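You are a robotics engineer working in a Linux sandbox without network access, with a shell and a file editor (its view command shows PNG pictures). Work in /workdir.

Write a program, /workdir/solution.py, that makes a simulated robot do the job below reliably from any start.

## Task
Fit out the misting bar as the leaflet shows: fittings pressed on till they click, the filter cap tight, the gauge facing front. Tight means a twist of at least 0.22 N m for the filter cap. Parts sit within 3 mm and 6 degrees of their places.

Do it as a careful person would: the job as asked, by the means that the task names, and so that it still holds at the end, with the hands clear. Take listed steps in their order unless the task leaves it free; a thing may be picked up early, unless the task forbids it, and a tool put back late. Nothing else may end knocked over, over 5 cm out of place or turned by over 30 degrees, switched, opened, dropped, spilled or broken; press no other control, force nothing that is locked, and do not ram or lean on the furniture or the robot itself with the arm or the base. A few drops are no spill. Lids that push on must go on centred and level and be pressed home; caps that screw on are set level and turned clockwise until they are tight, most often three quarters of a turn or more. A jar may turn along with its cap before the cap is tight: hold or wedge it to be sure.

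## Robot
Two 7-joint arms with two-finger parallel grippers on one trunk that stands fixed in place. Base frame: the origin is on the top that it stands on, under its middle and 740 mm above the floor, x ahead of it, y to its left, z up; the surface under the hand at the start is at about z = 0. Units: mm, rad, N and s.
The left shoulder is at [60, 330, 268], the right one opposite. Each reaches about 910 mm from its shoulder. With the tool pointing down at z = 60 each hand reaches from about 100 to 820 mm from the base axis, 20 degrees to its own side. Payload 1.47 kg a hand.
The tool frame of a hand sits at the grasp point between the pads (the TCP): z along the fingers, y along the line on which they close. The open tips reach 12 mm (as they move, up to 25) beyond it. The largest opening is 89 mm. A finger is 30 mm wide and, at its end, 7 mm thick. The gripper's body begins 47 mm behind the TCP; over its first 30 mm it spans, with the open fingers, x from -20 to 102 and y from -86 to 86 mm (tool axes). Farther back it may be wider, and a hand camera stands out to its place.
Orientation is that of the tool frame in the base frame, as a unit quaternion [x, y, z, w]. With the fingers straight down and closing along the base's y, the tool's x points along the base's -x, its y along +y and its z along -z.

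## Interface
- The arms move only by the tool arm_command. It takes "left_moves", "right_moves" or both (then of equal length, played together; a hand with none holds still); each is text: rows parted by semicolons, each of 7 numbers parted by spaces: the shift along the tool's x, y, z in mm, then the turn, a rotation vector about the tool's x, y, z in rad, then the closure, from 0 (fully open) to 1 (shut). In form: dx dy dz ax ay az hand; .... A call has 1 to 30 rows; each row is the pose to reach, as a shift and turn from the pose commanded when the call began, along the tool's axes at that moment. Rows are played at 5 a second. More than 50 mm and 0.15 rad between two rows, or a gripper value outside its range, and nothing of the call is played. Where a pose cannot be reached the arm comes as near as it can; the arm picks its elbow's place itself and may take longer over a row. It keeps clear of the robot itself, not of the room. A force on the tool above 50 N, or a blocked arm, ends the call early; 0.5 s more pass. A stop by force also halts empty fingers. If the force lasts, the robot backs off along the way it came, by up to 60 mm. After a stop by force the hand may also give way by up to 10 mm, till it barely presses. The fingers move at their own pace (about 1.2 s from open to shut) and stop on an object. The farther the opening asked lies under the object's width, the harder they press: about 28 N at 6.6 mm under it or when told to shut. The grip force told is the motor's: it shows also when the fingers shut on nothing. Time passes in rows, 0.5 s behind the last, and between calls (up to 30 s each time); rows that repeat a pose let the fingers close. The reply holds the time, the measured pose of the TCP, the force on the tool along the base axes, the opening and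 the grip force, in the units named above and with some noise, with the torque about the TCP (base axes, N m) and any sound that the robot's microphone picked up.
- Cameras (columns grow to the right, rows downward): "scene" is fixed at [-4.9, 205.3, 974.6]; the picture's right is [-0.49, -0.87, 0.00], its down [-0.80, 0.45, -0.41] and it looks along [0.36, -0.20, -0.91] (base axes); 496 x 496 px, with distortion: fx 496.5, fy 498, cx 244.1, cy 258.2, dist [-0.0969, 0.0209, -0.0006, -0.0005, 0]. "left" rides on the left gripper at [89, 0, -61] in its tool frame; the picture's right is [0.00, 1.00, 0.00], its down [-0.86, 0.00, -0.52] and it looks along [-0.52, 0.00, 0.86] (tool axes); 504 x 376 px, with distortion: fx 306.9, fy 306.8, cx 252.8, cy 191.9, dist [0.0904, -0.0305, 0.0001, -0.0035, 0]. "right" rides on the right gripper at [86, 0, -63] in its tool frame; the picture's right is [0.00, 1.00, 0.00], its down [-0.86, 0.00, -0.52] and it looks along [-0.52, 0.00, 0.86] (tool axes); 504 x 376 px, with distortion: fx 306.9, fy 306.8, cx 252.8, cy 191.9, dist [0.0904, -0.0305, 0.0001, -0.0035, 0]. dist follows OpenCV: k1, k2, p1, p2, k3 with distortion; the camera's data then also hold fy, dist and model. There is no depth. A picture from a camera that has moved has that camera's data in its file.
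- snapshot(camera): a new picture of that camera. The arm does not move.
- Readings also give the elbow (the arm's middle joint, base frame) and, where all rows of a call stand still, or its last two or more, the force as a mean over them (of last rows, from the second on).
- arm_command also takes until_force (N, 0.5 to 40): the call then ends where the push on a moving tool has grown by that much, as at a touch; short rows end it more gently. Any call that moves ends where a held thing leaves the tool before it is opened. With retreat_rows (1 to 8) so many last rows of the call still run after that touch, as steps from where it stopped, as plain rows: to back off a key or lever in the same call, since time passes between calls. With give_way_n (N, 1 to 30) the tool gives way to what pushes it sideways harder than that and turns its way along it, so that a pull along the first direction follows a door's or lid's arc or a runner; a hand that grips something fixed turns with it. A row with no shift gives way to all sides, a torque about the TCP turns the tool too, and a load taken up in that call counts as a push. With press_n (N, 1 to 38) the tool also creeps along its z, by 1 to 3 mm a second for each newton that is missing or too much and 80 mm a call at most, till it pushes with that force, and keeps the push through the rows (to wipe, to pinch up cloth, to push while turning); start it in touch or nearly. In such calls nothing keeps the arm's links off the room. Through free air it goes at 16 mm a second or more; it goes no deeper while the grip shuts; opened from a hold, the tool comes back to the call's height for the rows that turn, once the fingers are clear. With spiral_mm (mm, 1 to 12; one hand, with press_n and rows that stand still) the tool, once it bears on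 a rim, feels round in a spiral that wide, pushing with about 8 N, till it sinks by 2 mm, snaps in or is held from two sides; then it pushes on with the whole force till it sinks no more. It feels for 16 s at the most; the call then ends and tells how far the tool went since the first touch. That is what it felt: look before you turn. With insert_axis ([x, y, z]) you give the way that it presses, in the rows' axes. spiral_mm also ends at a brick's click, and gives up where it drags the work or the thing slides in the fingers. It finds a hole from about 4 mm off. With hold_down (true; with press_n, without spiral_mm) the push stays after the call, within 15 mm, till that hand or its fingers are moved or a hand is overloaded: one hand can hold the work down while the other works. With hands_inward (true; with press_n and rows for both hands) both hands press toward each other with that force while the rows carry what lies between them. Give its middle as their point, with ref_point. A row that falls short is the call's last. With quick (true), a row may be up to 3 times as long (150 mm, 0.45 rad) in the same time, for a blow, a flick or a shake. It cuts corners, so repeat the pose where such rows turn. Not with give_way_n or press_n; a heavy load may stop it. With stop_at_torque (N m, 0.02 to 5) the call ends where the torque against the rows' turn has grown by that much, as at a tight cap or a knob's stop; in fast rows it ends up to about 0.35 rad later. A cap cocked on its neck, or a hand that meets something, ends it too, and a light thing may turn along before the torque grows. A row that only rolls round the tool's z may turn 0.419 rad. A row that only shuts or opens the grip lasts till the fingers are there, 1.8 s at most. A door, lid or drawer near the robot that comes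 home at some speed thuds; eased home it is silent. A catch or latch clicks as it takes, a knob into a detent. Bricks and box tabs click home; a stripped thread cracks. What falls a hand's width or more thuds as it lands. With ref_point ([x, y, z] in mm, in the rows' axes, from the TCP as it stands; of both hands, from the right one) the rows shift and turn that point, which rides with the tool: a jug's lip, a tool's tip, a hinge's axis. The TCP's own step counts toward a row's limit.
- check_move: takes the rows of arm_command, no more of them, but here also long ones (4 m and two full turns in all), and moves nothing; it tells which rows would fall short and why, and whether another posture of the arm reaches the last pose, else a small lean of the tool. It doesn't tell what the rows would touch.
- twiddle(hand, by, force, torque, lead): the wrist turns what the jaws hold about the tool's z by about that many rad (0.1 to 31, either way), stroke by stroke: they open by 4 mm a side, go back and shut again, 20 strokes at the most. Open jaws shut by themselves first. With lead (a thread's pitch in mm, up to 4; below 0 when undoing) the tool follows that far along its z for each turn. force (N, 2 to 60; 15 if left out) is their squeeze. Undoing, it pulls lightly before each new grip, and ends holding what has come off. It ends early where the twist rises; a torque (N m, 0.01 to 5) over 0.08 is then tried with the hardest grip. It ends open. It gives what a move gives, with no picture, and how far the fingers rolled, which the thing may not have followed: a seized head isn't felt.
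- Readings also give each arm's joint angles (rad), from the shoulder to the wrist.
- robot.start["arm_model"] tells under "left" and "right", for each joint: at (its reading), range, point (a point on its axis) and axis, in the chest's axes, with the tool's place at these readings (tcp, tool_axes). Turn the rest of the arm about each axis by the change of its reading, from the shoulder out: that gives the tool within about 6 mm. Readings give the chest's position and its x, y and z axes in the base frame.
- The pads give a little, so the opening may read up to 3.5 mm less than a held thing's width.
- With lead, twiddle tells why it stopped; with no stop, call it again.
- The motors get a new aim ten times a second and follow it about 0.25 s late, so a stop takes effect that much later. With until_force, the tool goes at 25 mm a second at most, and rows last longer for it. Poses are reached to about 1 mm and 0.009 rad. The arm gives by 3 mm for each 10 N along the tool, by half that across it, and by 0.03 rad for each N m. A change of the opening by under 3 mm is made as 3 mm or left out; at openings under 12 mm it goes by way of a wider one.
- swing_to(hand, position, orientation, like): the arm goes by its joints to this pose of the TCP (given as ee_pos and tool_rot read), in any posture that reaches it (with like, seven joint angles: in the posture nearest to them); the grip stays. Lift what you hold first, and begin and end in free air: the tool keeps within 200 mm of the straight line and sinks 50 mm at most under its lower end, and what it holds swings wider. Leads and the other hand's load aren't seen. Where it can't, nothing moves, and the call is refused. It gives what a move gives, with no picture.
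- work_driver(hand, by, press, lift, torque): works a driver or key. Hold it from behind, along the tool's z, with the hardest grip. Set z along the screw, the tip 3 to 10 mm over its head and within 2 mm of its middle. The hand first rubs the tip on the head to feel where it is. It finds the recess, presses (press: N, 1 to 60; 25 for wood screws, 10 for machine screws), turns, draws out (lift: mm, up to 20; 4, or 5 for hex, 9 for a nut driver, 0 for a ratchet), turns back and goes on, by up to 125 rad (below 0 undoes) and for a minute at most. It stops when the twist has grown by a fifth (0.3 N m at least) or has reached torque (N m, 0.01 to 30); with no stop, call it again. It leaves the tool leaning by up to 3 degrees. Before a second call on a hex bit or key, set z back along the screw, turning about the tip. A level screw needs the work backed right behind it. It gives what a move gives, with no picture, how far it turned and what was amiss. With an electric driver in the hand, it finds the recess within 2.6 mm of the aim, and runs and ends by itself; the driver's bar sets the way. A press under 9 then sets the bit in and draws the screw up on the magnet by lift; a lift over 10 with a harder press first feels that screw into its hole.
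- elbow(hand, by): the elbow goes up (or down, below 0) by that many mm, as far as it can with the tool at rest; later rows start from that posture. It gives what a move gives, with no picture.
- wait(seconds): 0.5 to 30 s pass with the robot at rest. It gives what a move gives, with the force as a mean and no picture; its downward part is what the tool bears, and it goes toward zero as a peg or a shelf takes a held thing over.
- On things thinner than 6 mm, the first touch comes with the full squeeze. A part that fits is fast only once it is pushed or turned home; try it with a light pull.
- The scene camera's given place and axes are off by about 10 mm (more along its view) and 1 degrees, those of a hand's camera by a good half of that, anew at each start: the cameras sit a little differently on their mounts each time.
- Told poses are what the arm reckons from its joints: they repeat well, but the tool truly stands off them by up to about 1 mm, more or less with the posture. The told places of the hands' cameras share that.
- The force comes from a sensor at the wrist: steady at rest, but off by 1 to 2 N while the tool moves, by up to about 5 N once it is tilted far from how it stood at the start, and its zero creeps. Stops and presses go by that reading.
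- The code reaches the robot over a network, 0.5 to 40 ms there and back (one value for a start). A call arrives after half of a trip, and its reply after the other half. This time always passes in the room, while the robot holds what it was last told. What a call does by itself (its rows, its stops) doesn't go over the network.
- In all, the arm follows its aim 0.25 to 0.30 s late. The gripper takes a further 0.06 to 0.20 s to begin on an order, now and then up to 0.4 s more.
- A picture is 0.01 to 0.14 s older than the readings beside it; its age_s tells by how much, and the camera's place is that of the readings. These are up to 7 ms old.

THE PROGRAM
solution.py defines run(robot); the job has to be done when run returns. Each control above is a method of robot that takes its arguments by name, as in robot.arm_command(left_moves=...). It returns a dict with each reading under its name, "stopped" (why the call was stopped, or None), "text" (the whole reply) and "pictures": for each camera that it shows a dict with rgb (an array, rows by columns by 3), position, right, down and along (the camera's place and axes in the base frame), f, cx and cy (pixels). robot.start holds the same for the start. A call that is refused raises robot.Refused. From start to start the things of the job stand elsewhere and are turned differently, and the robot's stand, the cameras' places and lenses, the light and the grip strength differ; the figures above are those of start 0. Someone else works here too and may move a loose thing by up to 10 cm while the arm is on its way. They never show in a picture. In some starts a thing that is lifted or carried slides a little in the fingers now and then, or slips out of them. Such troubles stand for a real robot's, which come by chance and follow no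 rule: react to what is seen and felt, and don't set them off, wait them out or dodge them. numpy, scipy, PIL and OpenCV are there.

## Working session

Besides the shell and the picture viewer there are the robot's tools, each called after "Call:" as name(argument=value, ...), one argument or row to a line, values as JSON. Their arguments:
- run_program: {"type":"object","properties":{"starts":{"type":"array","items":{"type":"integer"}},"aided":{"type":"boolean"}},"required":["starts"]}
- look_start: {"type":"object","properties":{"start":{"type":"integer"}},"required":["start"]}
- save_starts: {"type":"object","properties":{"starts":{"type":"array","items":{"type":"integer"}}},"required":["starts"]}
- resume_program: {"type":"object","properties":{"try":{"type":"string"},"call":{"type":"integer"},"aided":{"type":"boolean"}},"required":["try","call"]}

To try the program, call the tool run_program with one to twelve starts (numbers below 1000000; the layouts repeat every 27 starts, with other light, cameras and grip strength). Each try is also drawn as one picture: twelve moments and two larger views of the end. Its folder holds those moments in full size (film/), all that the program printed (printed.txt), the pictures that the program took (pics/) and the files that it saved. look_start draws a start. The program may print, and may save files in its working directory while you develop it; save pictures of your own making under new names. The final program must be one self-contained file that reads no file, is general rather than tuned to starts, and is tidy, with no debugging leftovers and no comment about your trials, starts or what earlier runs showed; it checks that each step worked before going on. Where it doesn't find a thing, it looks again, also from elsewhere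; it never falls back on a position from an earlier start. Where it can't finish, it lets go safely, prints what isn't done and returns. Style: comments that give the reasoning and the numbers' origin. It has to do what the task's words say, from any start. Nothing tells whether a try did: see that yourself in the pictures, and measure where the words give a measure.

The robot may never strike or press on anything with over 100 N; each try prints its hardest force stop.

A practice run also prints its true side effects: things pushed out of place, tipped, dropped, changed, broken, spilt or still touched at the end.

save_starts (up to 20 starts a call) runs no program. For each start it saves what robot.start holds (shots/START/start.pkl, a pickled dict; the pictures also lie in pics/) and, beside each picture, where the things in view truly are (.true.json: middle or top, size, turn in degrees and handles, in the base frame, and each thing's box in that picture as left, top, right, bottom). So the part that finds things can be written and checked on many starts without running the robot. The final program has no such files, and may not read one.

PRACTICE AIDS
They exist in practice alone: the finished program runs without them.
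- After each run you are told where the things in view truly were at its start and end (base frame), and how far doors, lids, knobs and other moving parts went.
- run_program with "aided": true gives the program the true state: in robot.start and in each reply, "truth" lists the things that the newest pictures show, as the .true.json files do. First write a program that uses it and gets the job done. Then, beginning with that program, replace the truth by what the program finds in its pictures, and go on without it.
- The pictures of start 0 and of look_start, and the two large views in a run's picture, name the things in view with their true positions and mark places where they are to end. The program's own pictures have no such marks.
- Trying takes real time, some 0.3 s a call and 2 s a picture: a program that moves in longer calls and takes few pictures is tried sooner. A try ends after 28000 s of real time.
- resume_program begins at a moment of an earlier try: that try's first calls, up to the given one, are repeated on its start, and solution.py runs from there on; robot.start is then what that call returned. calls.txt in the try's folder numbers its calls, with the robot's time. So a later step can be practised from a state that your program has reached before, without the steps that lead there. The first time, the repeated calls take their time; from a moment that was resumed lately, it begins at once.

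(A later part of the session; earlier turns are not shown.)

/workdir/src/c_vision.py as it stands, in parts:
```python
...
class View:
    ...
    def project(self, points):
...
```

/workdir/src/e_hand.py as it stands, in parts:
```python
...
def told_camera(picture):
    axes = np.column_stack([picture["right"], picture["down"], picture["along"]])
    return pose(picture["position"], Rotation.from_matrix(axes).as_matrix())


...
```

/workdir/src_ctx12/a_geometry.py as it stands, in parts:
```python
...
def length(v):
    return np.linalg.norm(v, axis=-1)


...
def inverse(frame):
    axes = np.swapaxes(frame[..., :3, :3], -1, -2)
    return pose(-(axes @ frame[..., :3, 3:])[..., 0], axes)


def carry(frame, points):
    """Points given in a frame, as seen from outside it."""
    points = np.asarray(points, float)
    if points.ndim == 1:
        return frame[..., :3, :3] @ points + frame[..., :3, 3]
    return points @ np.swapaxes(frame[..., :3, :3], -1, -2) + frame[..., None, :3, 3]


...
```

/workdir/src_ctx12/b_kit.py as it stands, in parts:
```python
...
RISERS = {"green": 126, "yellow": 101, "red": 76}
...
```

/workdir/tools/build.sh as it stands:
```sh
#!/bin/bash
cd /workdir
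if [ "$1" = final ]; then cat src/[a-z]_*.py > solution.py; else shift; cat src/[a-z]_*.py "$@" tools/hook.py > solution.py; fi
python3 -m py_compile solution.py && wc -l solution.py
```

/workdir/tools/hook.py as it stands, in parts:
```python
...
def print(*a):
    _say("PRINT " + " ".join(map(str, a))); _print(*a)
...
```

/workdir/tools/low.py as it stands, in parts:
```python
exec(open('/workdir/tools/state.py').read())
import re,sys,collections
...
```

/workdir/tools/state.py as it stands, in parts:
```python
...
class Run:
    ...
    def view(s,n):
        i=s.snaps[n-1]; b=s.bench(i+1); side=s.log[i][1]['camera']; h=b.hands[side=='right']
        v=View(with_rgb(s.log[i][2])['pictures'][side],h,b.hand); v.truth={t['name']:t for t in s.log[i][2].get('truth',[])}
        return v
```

Call:
run_program(
  starts=[1112,1114,1115,1116,1117,1118,1119,1120,1121,1122,1123,1124],
  aided=true,
)

```text
start 1112: the program ran to its end; ended at 1708 s after 863 calls; force stops 1, the hardest at 50 N; side effects: none; picture: runs/046_start1112/film.png
truly, at the start (base frame, mm): misting bar stand middle [248.0, -13.0, 37.0], turned -179.0 degrees; filter screen middle [436.0, -229.0, 11.0], turned 111.0 degrees; red riser pipe middle [285.0, 227.0, 19.0], turned 114.0 degrees; red mist nozzle middle [381.0, 170.0, 9.0], turned -10.0 degrees; yellow riser pipe middle [390.0, 290.0, 61.0], turned -90.0 degrees; yellow mist nozzle middle [428.0, 160.0, 9.0], turned 111.0 degrees; green riser pipe middle [390.0, 350.0, 74.0], turned -90.0 degrees; green mist nozzle middle [451.0, 281.0, 9.0], turned -4.0 degrees; filter cap middle [283.0, -331.0, 22.0], turned -24.0 degrees; pressure gauge middle [412.0, -306.0, 19.0], turned 9.0 degrees; end stopper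 middle [188.0, -209.0, 20.0], turned 172.0 degrees; tap grip middle [257.0, 343.0, 17.0], turned -98.0 degrees; hose coupling middle [330.0, 307.0, 21.0], turned 131.0 degrees; leaflet middle [571.0, -26.0, 133.0], turned -91.0 degrees; ware board middle [310.0, 290.0, 13.0], turned -90.0 degrees; ware board middle [286.0, -268.0, 13.0], turned -79.0 degrees
truly, at the end (base frame, mm): misting bar stand middle [248.0, -13.0, 37.0], turned -179.0 degrees; red riser pipe middle [159.0, -51.0, 75.0], turned 107.0 degrees; yellow riser pipe middle [229.0, -49.0, 88.0], turned 172.0 degrees; green riser pipe middle [299.0, -48.0, 100.0], turned 150.0 degrees; filter cap middle [222.0, 23.0, 76.0], turned -30.0 degrees; pressure gauge middle [148.0, 21.0, 73.0], turned -179.0 degrees; end stopper middle [369.0, -47.0, 56.0], turned 82.0 degrees; tap grip middle [302.0, 24.0, 55.0], turned 121.0 degrees; hose coupling middle [367.0, 25.0, 71.0], turned 40.0 degrees
[dropped green riser at [415. 280. 284.]]
green riser: the green riser slipped out
green riser: no longer in place: green nozzle, yellow nozzle
[dropped yellow nozzle at [296. -15. 258.]]
yellow nozzle: the yellow nozzle slipped out
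[dropped screen at [ 414. -205.  268.]]
screen: the screen slipped out
The misting bar is fitted out.

start 1114: the program ran to its end; ended at 2883 s after 1227 calls; force stops 0; side effects: none; picture: runs/046_start1114/film.png
truly, at the start (base frame, mm): misting bar stand middle [244.0, -13.0, 37.0], turned 37.0 degrees; filter screen middle [340.0, -304.0, 34.0], turned 76.0 degrees; red riser pipe middle [259.0, 227.0, 19.0], turned 142.0 degrees; red mist nozzle middle [330.0, 171.0, 9.0], turned -39.0 degrees; yellow riser pipe middle [390.0, 290.0, 61.0], turned -90.0 degrees; yellow mist nozzle middle [207.0, 211.0, 18.0], turned 78.0 degrees; green riser pipe middle [390.0, 350.0, 74.0], turned -90.0 degrees; green mist nozzle middle [344.0, 237.0, 18.0], turned 136.0 degrees; filter cap middle [293.0, -359.0, 22.0], turned -84.0 degrees; pressure gauge middle [425.0, -334.0, 14.0], turned -27.0 degrees; end stopper middle [389.0, -207.0, 20.0], turned -179.0 degrees; tap grip middle [438.0, 286.0, 14.0], turned -111.0 degrees; hose coupling middle [200.0, 348.0, 21.0], turned -54.0 degrees; leaflet middle [559.0, -17.0, 133.0], turned -87.0 degrees; ware board middle [310.0, 290.0, 13.0], turned -90.0 degrees; ware board middle [288.0, -315.0, 13.0], turned -84.0 degrees
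truly, at the end (base frame, mm): misting bar stand middle [244.0, -13.0, 37.0], turned 37.0 degrees; red riser pipe middle [293.0, 70.0, 75.0], turned -78.0 degrees; yellow riser pipe middle [238.0, 27.0, 88.0], turned 42.0 degrees; yellow mist nozzle middle [238.0, 27.0, 144.0], turned -19.0 degrees; green riser pipe middle [182.0, -15.0, 100.0], turned -147.0 degrees; filter cap middle [286.0, -27.0, 76.0], turned -146.0 degrees; pressure gauge middle [345.0, 19.0, 73.0], turned 38.0 degrees; end stopper middle [127.0, -58.0, 56.0], turned -20.0 degrees; tap grip middle [222.0, -75.0, 55.0], turned 35.0 degrees; hose coupling middle [170.0, -115.0, 71.0], turned 62.0 degrees
[dropped yellow riser at [342. 200. 241.]]
yellow riser: the yellow riser slipped out
yellow riser: no longer in place: green nozzle
[dropped green nozzle at [264. 122. 252.]]
green nozzle: the green nozzle slipped out
[dropped coupling at [354.  31. 237.]]
green nozzle: the coupling slipped out
[dropped yellow nozzle at [307. -33. 249.]]
green nozzle: the yellow nozzle slipped out
green nozzle: the green nozzle can't be got hold of
green nozzle: the green nozzle can't be got hold of
green nozzle: the green nozzle can't be got hold of
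green nozzle: the green nozzle can't be got hold of
green nozzle: the green nozzle can't be got hold of
green nozzle: the green nozzle can't be got hold of
green nozzle: the green nozzle can't be got hold of
red nozzle: no longer in place: red nozzle
red nozzle: the red nozzle can't be got hold of
red nozzle: the red nozzle can't be got hold of
red nozzle: the red nozzle can't be got hold of
red nozzle: the red nozzle can't be got hold of
red nozzle: the red nozzle can't be got hold of
red nozzle: the red nozzle can't be got hold of
red nozzle: the red nozzle can't be got hold of
red nozzle: the red nozzle can't be got hold of
red nozzle: the red nozzle can't be got hold of
[dropped screen at [ 323. -140.  268.]]
screen: the screen slipped out
[dropped gauge at [ 432. -161.  260.]]
gauge: the gauge slipped out
Not done: green nozzle, red nozzle

start 1115: the program ran to its end; ended at 2285 s after 1029 calls; force stops 1, the hardest at 50 N; side effects: none; picture: runs/046_start1115/film.png
truly, at the start (base frame, mm): misting bar stand middle [233.0, 7.0, 37.0], turned 169.0 degrees; filter screen middle [235.0, -199.0, 34.0], turned -23.0 degrees; red riser pipe middle [217.0, 326.0, 19.0], turned -94.0 degrees; red mist nozzle middle [187.0, 303.0, 14.0], turned 92.0 degrees; yellow riser pipe middle [393.0, 300.0, 61.0], turned -88.0 degrees; green riser pipe middle [391.0, 360.0, 74.0], turned -88.0 degrees; green mist nozzle middle [286.0, 320.0, 18.0], turned 95.0 degrees; filter cap middle [299.0, -308.0, 22.0], turned -90.0 degrees; pressure gauge middle [379.0, -308.0, 47.0], turned -90.0 degrees; end stopper middle [296.0, -195.0, 20.0], turned -95.0 degrees; tap grip middle [228.0, 243.0, 17.0], turned -133.0 degrees; hose coupling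 middle [402.0, 177.0, 14.0], turned 40.0 degrees; leaflet middle [558.0, 1.0, 133.0], turned -91.0 degrees; ware board middle [313.0, 297.0, 13.0], turned -88.0 degrees; ware board middle [299.0, -263.0, 13.0], turned -90.0 degrees
truly, at the end (base frame, mm): misting bar stand middle [233.0, 7.0, 37.0], turned 169.0 degrees; red riser pipe middle [138.0, -11.0, 75.0], turned 100.0 degrees; red mist nozzle middle [138.0, -11.0, 120.0], turned 143.0 degrees; yellow riser pipe middle [207.0, -25.0, 88.0], turned 176.0 degrees; yellow mist nozzle middle [207.0, -25.0, 145.0], turned 40.0 degrees; green riser pipe middle [276.0, -38.0, 100.0], turned -57.0 degrees; green mist nozzle middle [276.0, -38.0, 169.0], turned 15.0 degrees; filter cap middle [216.0, 47.0, 76.0], turned -98.0 degrees; pressure gauge middle [142.0, 61.0, 73.0], turned 169.0 degrees; end stopper middle [344.0, -51.0, 56.0], turned -75.0 degrees; tap grip middle [294.0, 32.0, 55.0], turned -72.0 degrees; hose coupling middle [114.0, 274.0, 13.0], turned 130.0 degrees
[dropped green riser at [384. 210. 256.]]
green riser: the green riser slipped out
[dropped green nozzle at [304. 254. 242.]]
green nozzle: the green nozzle slipped out
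[dropped red nozzle at [108. 149. 241.]]
red nozzle: the red nozzle slipped out
[dropped coupling at [380. 126. 237.]]
coupling: the coupling slipped out
coupling: the coupling can't be got hold of
coupling: the coupling can't be got hold of
coupling: the coupling can't be got hold of
coupling: the coupling can't be got hold of
coupling: the coupling can't be got hold of
coupling: the coupling can't be got hold of
coupling: the coupling can't be got hold of
coupling: the coupling can't be got hold of
coupling: the coupling can't be got hold of
[dropped tap at [291.  79. 245.]]
tap: the tap slipped out
Not done: coupling

start 1116: the program ran to its end; ended at 1847 s after 955 calls; force stops 1, the hardest at 50 N; side effects: none; picture: runs/046_start1116/film.png
truly, at the start (base frame, mm): misting bar stand middle [252.0, -143.0, 37.0], turned 29.0 degrees; filter screen middle [395.0, -475.0, 34.0], turned -48.0 degrees; red riser pipe middle [248.0, 67.0, 10.0], turned 127.0 degrees; yellow riser pipe middle [395.0, 203.0, 61.0], turned -88.0 degrees; yellow mist nozzle middle [355.0, 181.0, 18.0], turned -159.0 degrees; green riser pipe middle [393.0, 263.0, 74.0], turned -88.0 degrees; filter cap middle [293.0, -410.0, 22.0], turned -100.0 degrees; pressure gauge middle [429.0, -419.0, 19.0], turned -33.0 degrees; end stopper middle [461.0, -336.0, 11.0], turned -168.0 degrees; tap grip middle [296.0, 203.0, 17.0], turned 173.0 degrees; hose coupling middle [396.0, 86.0, 14.0], turned -41.0 degrees; ware board middle [315.0, 200.0, 13.0], turned -88.0 degrees; leaflet middle [572.0, -138.0, 133.0], turned -88.0 degrees; ware board middle [305.0, -392.0, 13.0], turned -90.0 degrees
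truly, at the end (base frame, mm): misting bar stand middle [252.0, -143.0, 37.0], turned 29.0 degrees; red riser pipe middle [313.0, -68.0, 75.0], turned 66.0 degrees; red mist nozzle middle [314.0, -68.0, 120.0], turned 143.0 degrees; yellow riser pipe middle [252.0, -102.0, 88.0], turned 15.0 degrees; yellow mist nozzle middle [252.0, -102.0, 144.0], turned -91.0 degrees; green riser pipe middle [191.0, -136.0, 100.0], turned -143.0 degrees; green mist nozzle middle [191.0, -136.0, 169.0], turned -10.0 degrees; filter cap middle [291.0, -163.0, 76.0], turned -166.0 degrees; pressure gauge middle [357.0, -127.0, 73.0], turned 28.0 degrees; end stopper middle [129.0, -169.0, 56.0], turned 132.0 degrees; tap grip middle [221.0, -201.0, 55.0], turned -153.0 degrees; hose coupling middle [164.0, -232.0, 71.0], turned 66.0 degrees
[dropped red riser at [245.  55. 237.]]
red riser: the red riser slipped out
[dropped yellow nozzle at [280. -53. 231.]]
yellow nozzle: the yellow nozzle slipped out
stopper: the fingers don't get down to the stopper
[dropped stopper at [ 442. -253.  239.]]
stopper: the stopper slipped out
[dropped cap at [ 306. -396.  241.]]
cap: the cap slipped out
The misting bar is fitted out.

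start 1117: the program ran to its end; ended at 2117 s after 1037 calls; force stops 0; side effects: none; picture: runs/046_start1117/film.png
truly, at the start (base frame, mm): misting bar stand middle [253.0, 31.0, 37.0], turned -24.0 degrees; filter screen middle [196.0, -212.0, 34.0], turned -139.0 degrees; red riser pipe middle [214.0, 253.0, 19.0], turned 38.0 degrees; red mist nozzle middle [299.0, 283.0, 18.0], turned 168.0 degrees; yellow riser pipe middle [390.0, 290.0, 61.0], turned -90.0 degrees; yellow mist nozzle middle [383.0, 178.0, 14.0], turned -47.0 degrees; green riser pipe middle [390.0, 350.0, 74.0], turned -90.0 degrees; green mist nozzle middle [353.0, 351.0, 18.0], turned -107.0 degrees; filter cap middle [297.0, -345.0, 22.0], turned -95.0 degrees; pressure gauge middle [416.0, -372.0, 19.0], turned 106.0 degrees; end stopper middle [341.0, -166.0, 11.0], turned 90.0 degrees; tap grip middle [301.0, 235.0, 17.0], turned 13.0 degrees; hose coupling middle [417.0, 235.0, 21.0], turned 176.0 degrees; ware board middle [310.0, 290.0, 13.0], turned -90.0 degrees; leaflet middle [559.0, -6.0, 133.0], turned -88.0 degrees; ware board middle [301.0, -301.0, 13.0], turned -95.0 degrees
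truly, at the end (base frame, mm): misting bar stand middle [253.0, 31.0, 37.0], turned -24.0 degrees; red riser pipe middle [350.0, 27.0, 75.0], turned -76.0 degrees; red mist nozzle middle [350.0, 27.0, 120.0], turned 103.0 degrees; yellow riser pipe middle [286.0, 56.0, 88.0], turned 74.0 degrees; yellow mist nozzle middle [286.0, 56.0, 145.0], turned -136.0 degrees; green riser pipe middle [222.0, 84.0, 100.0], turned 21.0 degrees; green mist nozzle middle [222.0, 84.0, 169.0], turned 58.0 degrees; filter cap middle [261.0, -12.0, 76.0], turned 129.0 degrees; pressure gauge middle [329.0, -43.0, 73.0], turned -24.0 degrees; end stopper middle [158.0, 113.0, 56.0], turned 27.0 degrees; tap grip middle [188.0, 21.0, 55.0], turned 97.0 degrees; hose coupling middle [128.0, 47.0, 71.0], turned 12.0 degrees
[dropped yellow riser at [351. 215. 241.]]
yellow riser: the yellow riser slipped out
yellow nozzle: no longer in place: yellow nozzle
[dropped red nozzle at [296. 246. 252.]]
red nozzle: the red nozzle slipped out
[dropped stopper at [ 271. -146.  275.]]
stopper: the stopper slipped out
[dropped screen at [ 224. -126.  265.]]
screen: the screen slipped out
[dropped cap at [ 300. -324.  247.]]
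cap: the cap slipped out
[dropped coupling at [419. 213. 240.]]
coupling: the coupling slipped out
[dropped tap at [221.  92. 258.]]
tap: the tap slipped out
The misting bar is fitted out.

start 1118: the program ran to its end; ended at 4205 s after 2089 calls; force stops 0; side effects: none; picture: runs/046_start1118/film.png
truly, at the start (base frame, mm): misting bar stand middle [220.0, 127.0, 37.0], turned -5.0 degrees; filter screen middle [228.0, -172.0, 34.0], turned -49.0 degrees; red riser pipe middle [179.0, 294.0, 10.0], turned 52.0 degrees; red mist nozzle middle [348.0, 427.0, 18.0], turned -79.0 degrees; yellow riser pipe middle [390.0, 440.0, 61.0], turned -90.0 degrees; yellow mist nozzle middle [361.0, 303.0, 9.0], turned -154.0 degrees; green riser pipe middle [390.0, 500.0, 74.0], turned -90.0 degrees; green mist nozzle middle [239.0, 444.0, 18.0], turned -145.0 degrees; filter cap middle [299.0, -143.0, 22.0], turned -85.0 degrees; pressure gauge middle [378.0, -135.0, 47.0], turned -85.0 degrees; end stopper middle [227.0, -80.0, 20.0], turned 52.0 degrees; hose coupling middle [451.0, 435.0, 13.0], turned 34.0 degrees; leaflet middle [537.0, 111.0, 133.0], turned -90.0 degrees; ware board middle [294.0, -98.0, 13.0], turned -85.0 degrees; ware board middle [310.0, 440.0, 13.0], turned -90.0 degrees
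truly, at the end (base frame, mm): misting bar stand middle [221.0, 127.0, 37.0], turned -5.0 degrees; red riser pipe middle [313.0, 156.0, 75.0], turned -24.0 degrees; red mist nozzle middle [313.0, 156.0, 119.0], turned 26.0 degrees; yellow riser pipe middle [244.0, 161.0, 88.0], turned -31.0 degrees; yellow mist nozzle middle [244.0, 161.0, 145.0], turned 19.0 degrees; green riser pipe middle [174.0, 167.0, 100.0], turned 45.0 degrees; green mist nozzle middle [174.0, 167.0, 169.0], turned 158.0 degrees; filter cap middle [243.0, 89.0, 76.0], turned -110.0 degrees; pressure gauge middle [375.0, -110.0, 63.0], turned -106.0 degrees; end stopper middle [142.0, 126.0, 19.0], turned 166.0 degrees; tap grip middle [163.0, 96.0, 55.0], turned -125.0 degrees; hose coupling middle [98.0, 101.0, 71.0], turned -12.0 degrees
[dropped yellow riser at [341. 317. 243.]]
yellow riser: the yellow riser slipped out
yellow riser: no longer in place: yellow nozzle
yellow riser: the yellow riser can't be got hold of
yellow riser: the yellow nozzle slipped out
[dropped red riser at [444. -47. 244.]]
red riser: the red riser slipped out
[dropped green nozzle at [213. 282. 222.]]
green nozzle: the green nozzle slipped out
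[dropped red nozzle at [358. 297. 236.]]
red nozzle: the red nozzle slipped out
red nozzle: the red nozzle can't be brought to its place as it is held
stopper: the stopper slipped out
stopper: the stopper slipped out
stopper: the stopper is nowhere to be seen
stopper: the stopper is nowhere to be seen
stopper: the stopper is nowhere to be seen
[dropped cap at [ 292. -120.  244.]]
cap: the cap slipped out
coupling: the coupling slipped out
[dropped gauge at [372. -74. 269.]]
gauge: the gauge slipped out
gauge: no longer in place: gauge
gauge: the gauge is nowhere to be seen
gauge: the gauge is nowhere to be seen
gauge: the gauge is nowhere to be seen
Not done: stopper, gauge

start 1119: the program ran to its end; ended at 2063 s after 1056 calls; force stops 0; side effects: none; picture: runs/046_start1119/film.png
truly, at the start (base frame, mm): misting bar stand middle [271.0, -19.0, 37.0], turned -87.0 degrees; filter screen middle [223.0, -426.0, 11.0], turned -5.0 degrees; red riser pipe middle [263.0, 282.0, 19.0], turned 52.0 degrees; red mist nozzle middle [193.0, 277.0, 16.0], turned -173.0 degrees; yellow riser pipe middle [390.0, 290.0, 61.0], turned -90.0 degrees; yellow mist nozzle middle [198.0, 158.0, 9.0], turned -87.0 degrees; green riser pipe middle [390.0, 350.0, 74.0], turned -90.0 degrees; green mist nozzle middle [442.0, 312.0, 13.0], turned -59.0 degrees; filter cap middle [304.0, -338.0, 22.0], turned -91.0 degrees; pressure gauge middle [424.0, -355.0, 20.0], turned 143.0 degrees; end stopper middle [203.0, -201.0, 20.0], turned 130.0 degrees; tap grip middle [200.0, 227.0, 17.0], turned -173.0 degrees; hose coupling middle [382.0, 184.0, 19.0], turned -58.0 degrees; ware board middle [310.0, 290.0, 13.0], turned -90.0 degrees; leaflet middle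 [564.0, 7.0, 133.0], turned -85.0 degrees; ware board middle [305.0, -293.0, 13.0], turned -91.0 degrees
truly, at the end (base frame, mm): misting bar stand middle [271.0, -20.0, 37.0], turned -87.0 degrees; red riser pipe middle [312.0, -107.0, 75.0], turned -8.0 degrees; red mist nozzle middle [312.0, -107.0, 120.0], turned -19.0 degrees; yellow riser pipe middle [308.0, -37.0, 88.0], turned 82.0 degrees; yellow mist nozzle middle [308.0, -37.0, 144.0], turned 69.0 degrees; green riser pipe middle [304.0, 32.0, 100.0], turned 57.0 degrees; green mist nozzle middle [304.0, 32.0, 169.0], turned -42.0 degrees; filter cap middle [236.0, -47.0, 76.0], turned -170.0 degrees; pressure gauge middle [241.0, -122.0, 73.0], turned -87.0 degrees; end stopper middle [300.0, 102.0, 56.0], turned 6.0 degrees; tap grip middle [232.0, 33.0, 55.0], turned 153.0 degrees; hose coupling middle [227.0, 98.0, 71.0], turned -79.0 degrees
[dropped yellow riser at [391. 165. 267.]]
yellow riser: the yellow riser slipped out
[dropped red riser at [343. 255. 229.]]
red riser: the red riser slipped out
red riser: no longer in place: coupling
[dropped cap at [ 278. -241.  256.]]
cap: the cap slipped out
[dropped gauge at [ 431. -128.  241.]]
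gauge: the gauge slipped out
The misting bar is fitted out.

start 1120: the program ran to its end; ended at 4218 s after 2215 calls; force stops 1, the hardest at 50 N; side effects: none; picture: runs/046_start1120/film.png
truly, at the start (base frame, mm): misting bar stand middle [259.0, -73.0, 37.0], turned 5.0 degrees; filter screen middle [436.0, -193.0, 11.0], turned 161.0 degrees; red riser pipe middle [185.0, 160.0, 10.0], turned 99.0 degrees; red mist nozzle middle [441.0, 317.0, 14.0], turned -1.0 degrees; yellow riser pipe middle [390.0, 290.0, 61.0], turned -90.0 degrees; yellow mist nozzle middle [268.0, 297.0, 18.0], turned 117.0 degrees; green riser pipe middle [390.0, 350.0, 74.0], turned -90.0 degrees; green mist nozzle middle [407.0, 162.0, 9.0], turned 4.0 degrees; filter cap middle [294.0, -349.0, 22.0], turned 144.0 degrees; pressure gauge middle [378.0, -380.0, 19.0], turned 100.0 degrees; end stopper middle [333.0, -282.0, 20.0], turned 99.0 degrees; tap grip middle [185.0, 287.0, 15.0], turned 42.0 degrees; hose coupling middle [164.0, 357.0, 13.0], turned 164.0 degrees; leaflet middle [569.0, -16.0, 133.0], turned -85.0 degrees; ware board middle [310.0, 290.0, 13.0], turned -90.0 degrees; ware board middle [287.0, -298.0, 13.0], turned -97.0 degrees
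truly, at the end (base frame, mm): misting bar stand middle [259.0, -73.0, 37.0], turned 5.0 degrees; red riser pipe middle [346.0, -30.0, 75.0], turned -109.0 degrees; red mist nozzle middle [346.0, -30.0, 119.0], turned 63.0 degrees; yellow riser pipe middle [276.0, -36.0, 88.0], turned -54.0 degrees; yellow mist nozzle middle [276.0, -36.0, 145.0], turned 162.0 degrees; green riser pipe middle [207.0, -41.0, 100.0], turned 137.0 degrees; green mist nozzle middle [207.0, -41.0, 169.0], turned 17.0 degrees; filter cap middle [287.0, -107.0, 76.0], turned -7.0 degrees; pressure gauge middle [362.0, -101.0, 73.0], turned 5.0 degrees; end stopper middle [137.0, -47.0, 56.0], turned 12.0 degrees; tap grip middle [303.0, 265.0, 17.0], turned 129.0 degrees; hose coupling middle [143.0, -119.0, 71.0], turned -139.0 degrees
[dropped green riser at [355. 163. 255.]]
green riser: the green riser slipped out
[dropped yellow riser at [283. -26. 266.]]
yellow riser: the yellow riser slipped out
[dropped red riser at [197. 109. 244.]]
red riser: the red riser slipped out
[dropped green nozzle at [340.  64. 236.]]
green nozzle: the green nozzle slipped out
[dropped yellow nozzle at [335. 187. 261.]]
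yellow nozzle: the yellow nozzle slipped out
[dropped stopper at [338. -96. 268.]]
stopper: the stopper slipped out
[dropped coupling at [256. 127. 240.]]
coupling: the coupling slipped out
[dropped tap at [202. 266. 243.]]
tap: the tap slipped out
tap: no longer in place: tap
tap: the tap does not find its seat
tap: the tap does not find its seat
tap: the tap does not find its seat
tap: the tap does not find its seat
tap: the tap does not find its seat
tap: the tap does not find its seat
tap: the tap can't be brought to its place as it is held
tap: the tap does not find its seat
[dropped gauge at [ 417. -230.  220.]]
gauge: the gauge slipped out
Not done: tap

start 1121: the program ran to its end; ended at 2497 s after 1210 calls; force stops 0; side effects: mist riser yellow on the floor; picture: runs/046_start1121/film.png
truly, at the start (base frame, mm): misting bar stand middle [224.0, 24.0, 37.0], turned 15.0 degrees; filter screen middle [457.0, -348.0, 11.0], turned -93.0 degrees; red riser pipe middle [483.0, 265.0, 10.0], turned 152.0 degrees; red mist nozzle middle [469.0, 307.0, 9.0], turned 139.0 degrees; yellow riser pipe middle [390.0, 290.0, 61.0], turned -90.0 degrees; yellow mist nozzle middle [365.0, 163.0, 9.0], turned 4.0 degrees; green riser pipe middle [390.0, 350.0, 74.0], turned -90.0 degrees; green mist nozzle middle [348.0, 282.0, 18.0], turned 130.0 degrees; filter cap middle [305.0, -328.0, 22.0], turned -88.0 degrees; pressure gauge middle [385.0, -325.0, 47.0], turned -88.0 degrees; end stopper middle [253.0, -253.0, 20.0], turned 140.0 degrees; tap grip middle [207.0, 224.0, 17.0], turned 45.0 degrees; hose coupling middle [171.0, 311.0, 13.0], turned 166.0 degrees; leaflet middle [574.0, -21.0, 133.0], turned -92.0 degrees; ware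 board middle [310.0, 290.0, 13.0], turned -90.0 degrees
truly, at the end (base frame, mm): misting bar stand middle [224.0, 24.0, 37.0], turned 15.0 degrees; red riser pipe middle [302.0, 83.0, 75.0], turned -24.0 degrees; red mist nozzle middle [302.0, 83.0, 119.0], turned -171.0 degrees; yellow mist nozzle middle [365.0, 163.0, 9.0], turned 4.0 degrees; green riser pipe middle [167.0, 46.0, 100.0], turned 116.0 degrees; green mist nozzle middle [169.0, 16.0, 17.0], turned 137.0 degrees; filter cap middle [258.0, -4.0, 76.0], turned 168.0 degrees; pressure gauge middle [330.0, 16.0, 73.0], turned 15.0 degrees; end stopper middle [99.0, 27.0, 56.0], turned -25.0 degrees; tap grip middle [181.0, -25.0, 55.0], turned -167.0 degrees; hose coupling middle [118.0, -42.0, 71.0], turned 41.0 degrees
[dropped green riser at [320. 151. 285.]]
green riser: the green riser slipped out
[dropped yellow riser at [359. 240. 251.]]
yellow riser: the yellow riser slipped out
yellow riser: the yellow riser is nowhere to be seen
yellow riser: the yellow riser is nowhere to be seen
yellow riser: the yellow riser is nowhere to be seen
[dropped green nozzle at [181.  60. 248.]]
green nozzle: the green nozzle slipped out
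green nozzle: the green nozzle can't be got hold of
green nozzle: the green nozzle can't be got hold of
green nozzle: the green nozzle can't be got hold of
green nozzle: the green nozzle can't be got hold of
green nozzle: the green nozzle can't be got hold of
green nozzle: the green nozzle can't be got hold of
green nozzle: the green nozzle can't be got hold of
green nozzle: the green nozzle can't be got hold of
green nozzle: the green nozzle can't be got hold of
[dropped red nozzle at [398. 270. 196.]]
red nozzle: the red nozzle slipped out
[dropped cap at [ 318. -216.  270.]]
cap: the cap slipped out
Not done: yellow riser, green nozzle, yellow nozzle

start 1122: the program ran to its end; ended at 4183 s after 2314 calls; force stops 0; side effects: none; picture: runs/046_start1122/film.png
truly, at the start (base frame, mm): misting bar stand middle [250.0, 75.0, 37.0], turned 179.0 degrees; filter screen middle [201.0, -304.0, 34.0], turned -41.0 degrees; red riser pipe middle [196.0, 344.0, 19.0], turned 30.0 degrees; red mist nozzle middle [278.0, 264.0, 18.0], turned -38.0 degrees; yellow riser pipe middle [384.0, 297.0, 61.0], turned -83.0 degrees; yellow mist nozzle middle [440.0, 330.0, 9.0], turned 29.0 degrees; green riser pipe middle [377.0, 356.0, 74.0], turned -83.0 degrees; green mist nozzle middle [211.0, 269.0, 18.0], turned -174.0 degrees; filter cap middle [293.0, -353.0, 22.0], turned -50.0 degrees; pressure gauge middle [393.0, -355.0, 47.0], turned -85.0 degrees; end stopper middle [205.0, -253.0, 20.0], turned 10.0 degrees; tap grip middle [322.0, 276.0, 17.0], turned 28.0 degrees; hose coupling middle [186.0, 205.0, 19.0], turned -147.0 degrees; leaflet middle [556.0, -21.0, 133.0], turned -90.0 degrees; ware board middle [305.0, 287.0, 13.0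], turned -83.0 degrees
truly, at the end (base frame, mm): misting bar stand middle [250.0, 75.0, 37.0], turned 179.0 degrees; filter screen middle [227.0, 112.0, 60.0], turned -29.0 degrees; red riser pipe middle [160.0, 41.0, 75.0], turned -85.0 degrees; red mist nozzle middle [160.0, 41.0, 120.0], turned -126.0 degrees; yellow riser pipe middle [230.0, 39.0, 88.0], turned 176.0 degrees; yellow mist nozzle middle [230.0, 39.0, 144.0], turned -142.0 degrees; green riser pipe middle [300.0, 38.0, 100.0], turned 90.0 degrees; green mist nozzle middle [300.0, 38.0, 169.0], turned -147.0 degrees; filter cap middle [122.0, -108.0, 13.0], turned 167.0 degrees; pressure gauge middle [151.0, 113.0, 73.0], turned 178.0 degrees; end stopper middle [370.0, 36.0, 56.0], turned 72.0 degrees; tap grip middle [306.0, 110.0, 55.0], turned -63.0 degrees; hose coupling middle [371.0, 108.0, 71.0], turned 161.0 degrees
[dropped yellow riser at [270.  67. 266.]]
yellow riser: the yellow riser slipped out
green nozzle: no longer in place: coupling
[dropped stopper at [ 280. -171.  250.]]
stopper: the stopper slipped out
[dropped cap at [259.  72. 270.]]
cap: the cap slipped out
cap: the cap does not find its seat
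cap: the cap does not find its seat
cap: the cap does not find its seat
cap: the cap does not find its seat
cap: the cap does not find its seat
cap: the cap does not find its seat
cap: the cap does not find its seat
cap: the cap does not find its seat
cap: the cap does not find its seat
[dropped coupling at [203. 222. 251.]]
coupling: the coupling slipped out
[dropped tap at [323. 255. 244.]]
tap: the tap slipped out
Not done: cap

start 1123: the program ran to its end; ended at 2142 s after 992 calls; force stops 1, the hardest at 50 N; side effects: none; picture: runs/046_start1123/film.png
truly, at the start (base frame, mm): misting bar stand middle [265.0, -121.0, 37.0], turned 90.0 degrees; filter screen middle [461.0, -377.0, 11.0], turned -103.0 degrees; red riser pipe middle [182.0, 244.0, 15.0], turned -163.0 degrees; red mist nozzle middle [343.0, 217.0, 18.0], turned -104.0 degrees; yellow riser pipe middle [390.0, 190.0, 61.0], turned -90.0 degrees; yellow mist nozzle middle [277.0, 149.0, 18.0], turned -58.0 degrees; green riser pipe middle [390.0, 250.0, 74.0], turned -90.0 degrees; green mist nozzle middle [193.0, 166.0, 18.0], turned -56.0 degrees; filter cap middle [309.0, -435.0, 22.0], turned -91.0 degrees; pressure gauge middle [431.0, -425.0, 19.0], turned -18.0 degrees; end stopper middle [222.0, -454.0, 20.0], turned 142.0 degrees; tap grip middle [370.0, 54.0, 8.0], turned 180.0 degrees; hose coupling middle [211.0, 55.0, 13.0], turned -100.0 degrees; ware board middle [310.0, 190.0, 13.0], turned -90.0 degrees; leaflet middle [584.0, -59.0, 133.0], turned -89.0 degrees; ware board middle [310.0, -390.0, 13.0], turned -91.0 degrees
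truly, at the end (base frame, mm): misting bar stand middle [266.0, -121.0, 37.0], turned 90.0 degrees; red riser pipe middle [229.0, -31.0, 75.0], turned -32.0 degrees; red mist nozzle middle [229.0, -31.0, 121.0], turned 35.0 degrees; yellow riser pipe middle [229.0, -101.0, 88.0], turned 58.0 degrees; yellow mist nozzle middle [229.0, -101.0, 144.0], turned 26.0 degrees; green riser pipe middle [230.0, -171.0, 100.0], turned -101.0 degrees; green mist nozzle middle [278.0, -58.0, 17.0], turned 164.0 degrees; filter cap middle [301.0, -96.0, 76.0], turned -163.0 degrees; pressure gauge middle [301.0, -21.0, 73.0], turned 91.0 degrees; end stopper middle [230.0, -241.0, 56.0], turned -48.0 degrees; tap grip middle [302.0, -176.0, 55.0], turned 152.0 degrees; hose coupling middle [302.0, -241.0, 71.0], turned 144.0 degrees
[dropped yellow riser at [294.  11. 245.]]
yellow riser: the yellow riser slipped out
red riser: the red riser slipped out
[dropped red riser at [416. -67. 233.]]
red riser: the red riser slipped out
[dropped green nozzle at [261.  17. 255.]]
green nozzle: the green nozzle slipped out
green nozzle: the green nozzle can't be got hold of
green nozzle: the green nozzle can't be got hold of
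green nozzle: the green nozzle can't be got hold of
green nozzle: the green nozzle can't be got hold of
green nozzle: the green nozzle can't be got hold of
green nozzle: the green nozzle can't be got hold of
green nozzle: the green nozzle can't be got hold of
green nozzle: the green nozzle can't be got hold of
green nozzle: the green nozzle can't be got hold of
[dropped gauge at [ 441. -264.  240.]]
gauge: the gauge slipped out
Not done: green nozzle

start 1124: the program ran to its end; ended at 2544 s after 1077 calls; force stops 1, the hardest at 50 N; side effects: none; picture: runs/046_start1124/film.png
truly, at the start (base frame, mm): misting bar stand middle [261.0, -20.0, 37.0], turned 27.0 degrees; filter screen middle [208.0, -377.0, 34.0], turned 2.0 degrees; red riser pipe middle [213.0, 197.0, 16.0], turned -162.0 degrees; red mist nozzle middle [279.0, 252.0, 18.0], turned 31.0 degrees; yellow riser pipe middle [388.0, 291.0, 61.0], turned -91.0 degrees; yellow mist nozzle middle [197.0, 263.0, 18.0], turned 78.0 degrees; green riser pipe middle [389.0, 351.0, 74.0], turned -91.0 degrees; green mist nozzle middle [444.0, 340.0, 13.0], turned -41.0 degrees; filter cap middle [292.0, -345.0, 22.0], turned -73.0 degrees; pressure gauge middle [368.0, -321.0, 47.0], turned -73.0 degrees; end stopper middle [198.0, -288.0, 20.0], turned 38.0 degrees; tap grip middle [414.0, 140.0, 8.0], turned 80.0 degrees; hose coupling middle [234.0, 352.0, 21.0], turned -118.0 degrees; leaflet middle [558.0, 32.0, 133.0], turned -88.0 degrees; ware board middle [308.0, 292.0, 13.0], turned -91.0 degrees; ware board middle [278.0, -302.0, 13.0], turned -73.0 degrees
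truly, at the end (base frame, mm): misting bar stand middle [261.0, -20.0, 37.0], turned 27.0 degrees; filter screen middle [138.0, -391.0, 11.0], turned 171.0 degrees; red riser pipe middle [309.0, 1.0, 18.0], turned -66.0 degrees; red mist nozzle middle [279.0, 252.0, 18.0], turned 34.0 degrees; yellow riser pipe middle [263.0, 21.0, 88.0], turned 94.0 degrees; yellow mist nozzle middle [263.0, 21.0, 145.0], turned -118.0 degrees; green riser pipe middle [200.0, -10.0, 100.0], turned -165.0 degrees; green mist nozzle middle [200.0, -10.0, 169.0], turned 17.0 degrees; filter cap middle [292.0, -345.0, 22.0], turned -73.0 degrees; pressure gauge middle [367.0, -8.0, 73.0], turned 27.0 degrees; end stopper middle [138.0, -41.0, 56.0], turned -84.0 degrees; tap grip middle [228.0, -77.0, 55.0], turned -95.0 degrees; hose coupling middle [170.0, -106.0, 71.0], turned 50.0 degrees
[dropped yellow riser at [347. 191. 246.]]
yellow riser: the yellow riser slipped out
[dropped red riser at [344.  32. 271.]]
red riser: the red riser slipped out
red riser: the red riser can't be got hold of
red riser: the red riser can't be got hold of
red riser: the red riser can't be got hold of
red riser: the red riser can't be got hold of
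red riser: the red riser can't be got hold of
red riser: the red riser can't be got hold of
red riser: the red riser can't be got hold of
red riser: the red riser can't be got hold of
red riser: the red riser can't be got hold of
[dropped yellow nozzle at [266. 127. 245.]]
yellow nozzle: the yellow nozzle slipped out
[dropped stopper at [ 310. -225.  239.]]
stopper: the stopper slipped out
[dropped screen at [ 242. -323.  247.]]
screen: the screen slipped out
screen: the screen can't be got hold of
screen: the screen can't be got hold of
screen: the screen can't be got hold of
screen: the screen can't be got hold of
screen: the screen can't be got hold of
screen: the screen can't be got hold of
screen: the screen can't be got hold of
screen: the screen can't be got hold of
screen: the screen can't be got hold of
[dropped coupling at [254. 308. 262.]]
coupling: the coupling slipped out
tap: no longer in place: tap
[dropped tap at [387.  38. 239.]]
tap: the tap slipped out
Not done: red riser, red nozzle, screen, cap
```

```bash
cd /workdir && mkdir -p data/046 && cp -r runs/046_* data/046/ && du -sh data/046 && df -h . | tail -1
cat > tools/last.py <<'E'
"""last.py RUN PARTNAME: last true and believed poses"""
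exec(open('/workdir/tools/state.py').read())
N={'cap': 'filter cap', 'tap': 'tap grip', 'coupling': 'hose coupling', 'gauge': 'pressure gauge', 'screen': 'filter screen', 'stopper': 'end stopper'}
for c in RISERS: N[c+' riser']=c+' riser pipe'; N[c+' nozzle']=c+' mist nozzle'
def truth_track(R,name):
    out=[]
    for n,i in enumerate(R.snaps):
        for t in R.log[i][2].get('truth') or []:
            if t['name']==N[name]: out.append((n+1,i,np.array(t['centre']),t.get('tilt'),t['yaw']))
    return out
def closest(R,place,after,k=3):
    c=[]
    for n,i in enumerate(R.snaps):
        if i<after: continue
        p=list(R.log[i][2]['pictures'].values())[0]; cam=told_camera(p); q=carry(inverse(cam),np.array(place,float))
        if q[2]>0 and abs(q[0]/q[2])<0.6 and -0.5<q[1]/q[2]<0.15: c.append((length(q),n+1))
    return [n for _,n in sorted(c)[:k]]
def crop(R,n,place,half=60,size=300):
    v=R.view(n); px=v.project(np.array(place,float)[None])[0]; r=int(half*v.focal[0]/length(v.eye-place))
    im=np.pad(v.rgb[:,:,::-1],((r,r),(r,r),(0,0))); x,y=px.astype(int)
    im=cv2.resize(im[y:y+2*r,x:x+2*r],(size,size),interpolation=cv2.INTER_CUBIC); cv2.putText(im,f"{R.dir[-4:]} #{n}",(3,14),0,.45,(255,0,255),1)
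    return im
E
cat > /tmp/t5.py <<'E'
exec(open('/workdir/tools/last.py').read())
ims=[]
for run,name in (('1114','green nozzle'),('1114','red nozzle'),('1115','coupling'),('1118','stopper'),('1118','gauge'),('1120','tap'),('1121','green nozzle'),('1122','cap'),('1123','green nozzle'),('1124','red riser'),('1124','screen')):
    R=Run('046_start'+run); tr=truth_track(R,name); last=tr[-1]
    first=next(t for k,t in enumerate(tr) if all(length(u[2]-last[2])<3 for u in tr[k:]))
    print(run,name,last[2],'tilt',last[3],'since snap',first[0],'call',first[1])
    ns=closest(R,last[2],first[1],1)
    ims.append(crop(R,ns[0],last[2],70))
ims.append(0*ims[0])
cv2.imwrite('view/a.png',np.vstack([np.hstack(ims[i:i+4]) for i in (0,4,8)]))
E
python3 /tmp/t5.py
```

```text
1.1G	data/046
/dev/vda        252G   13G   69G  16% /
1114 green nozzle [128. 288.   9.] tilt 90 since snap 80 call 302
1114 red nozzle [492. 198.   9.] tilt 91 since snap 88 call 332
1115 coupling [114. 274.  13.] tilt 90 since snap 153 call 760
1118 stopper [142. 126.  19.] tilt 99 since snap 212 call 891
1118 gauge [ 375. -110.   63.] tilt 0 since snap 365 call 1515
1120 tap [303. 265.  17.] tilt 180 since snap 435 call 2107
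1121 green nozzle [169.  16.  17.] tilt 90 since snap 153 call 500
1122 cap [ 122. -108.   13.] tilt 180 since snap 393 call 2046
1123 green nozzle [278. -58.  17.] tilt 90 since snap 90 call 336
1124 red riser [309.   1.  18.] tilt 93 since snap 77 call 268
1124 screen [ 138. -391.   11.] tilt 90 since snap 171 call 630
```

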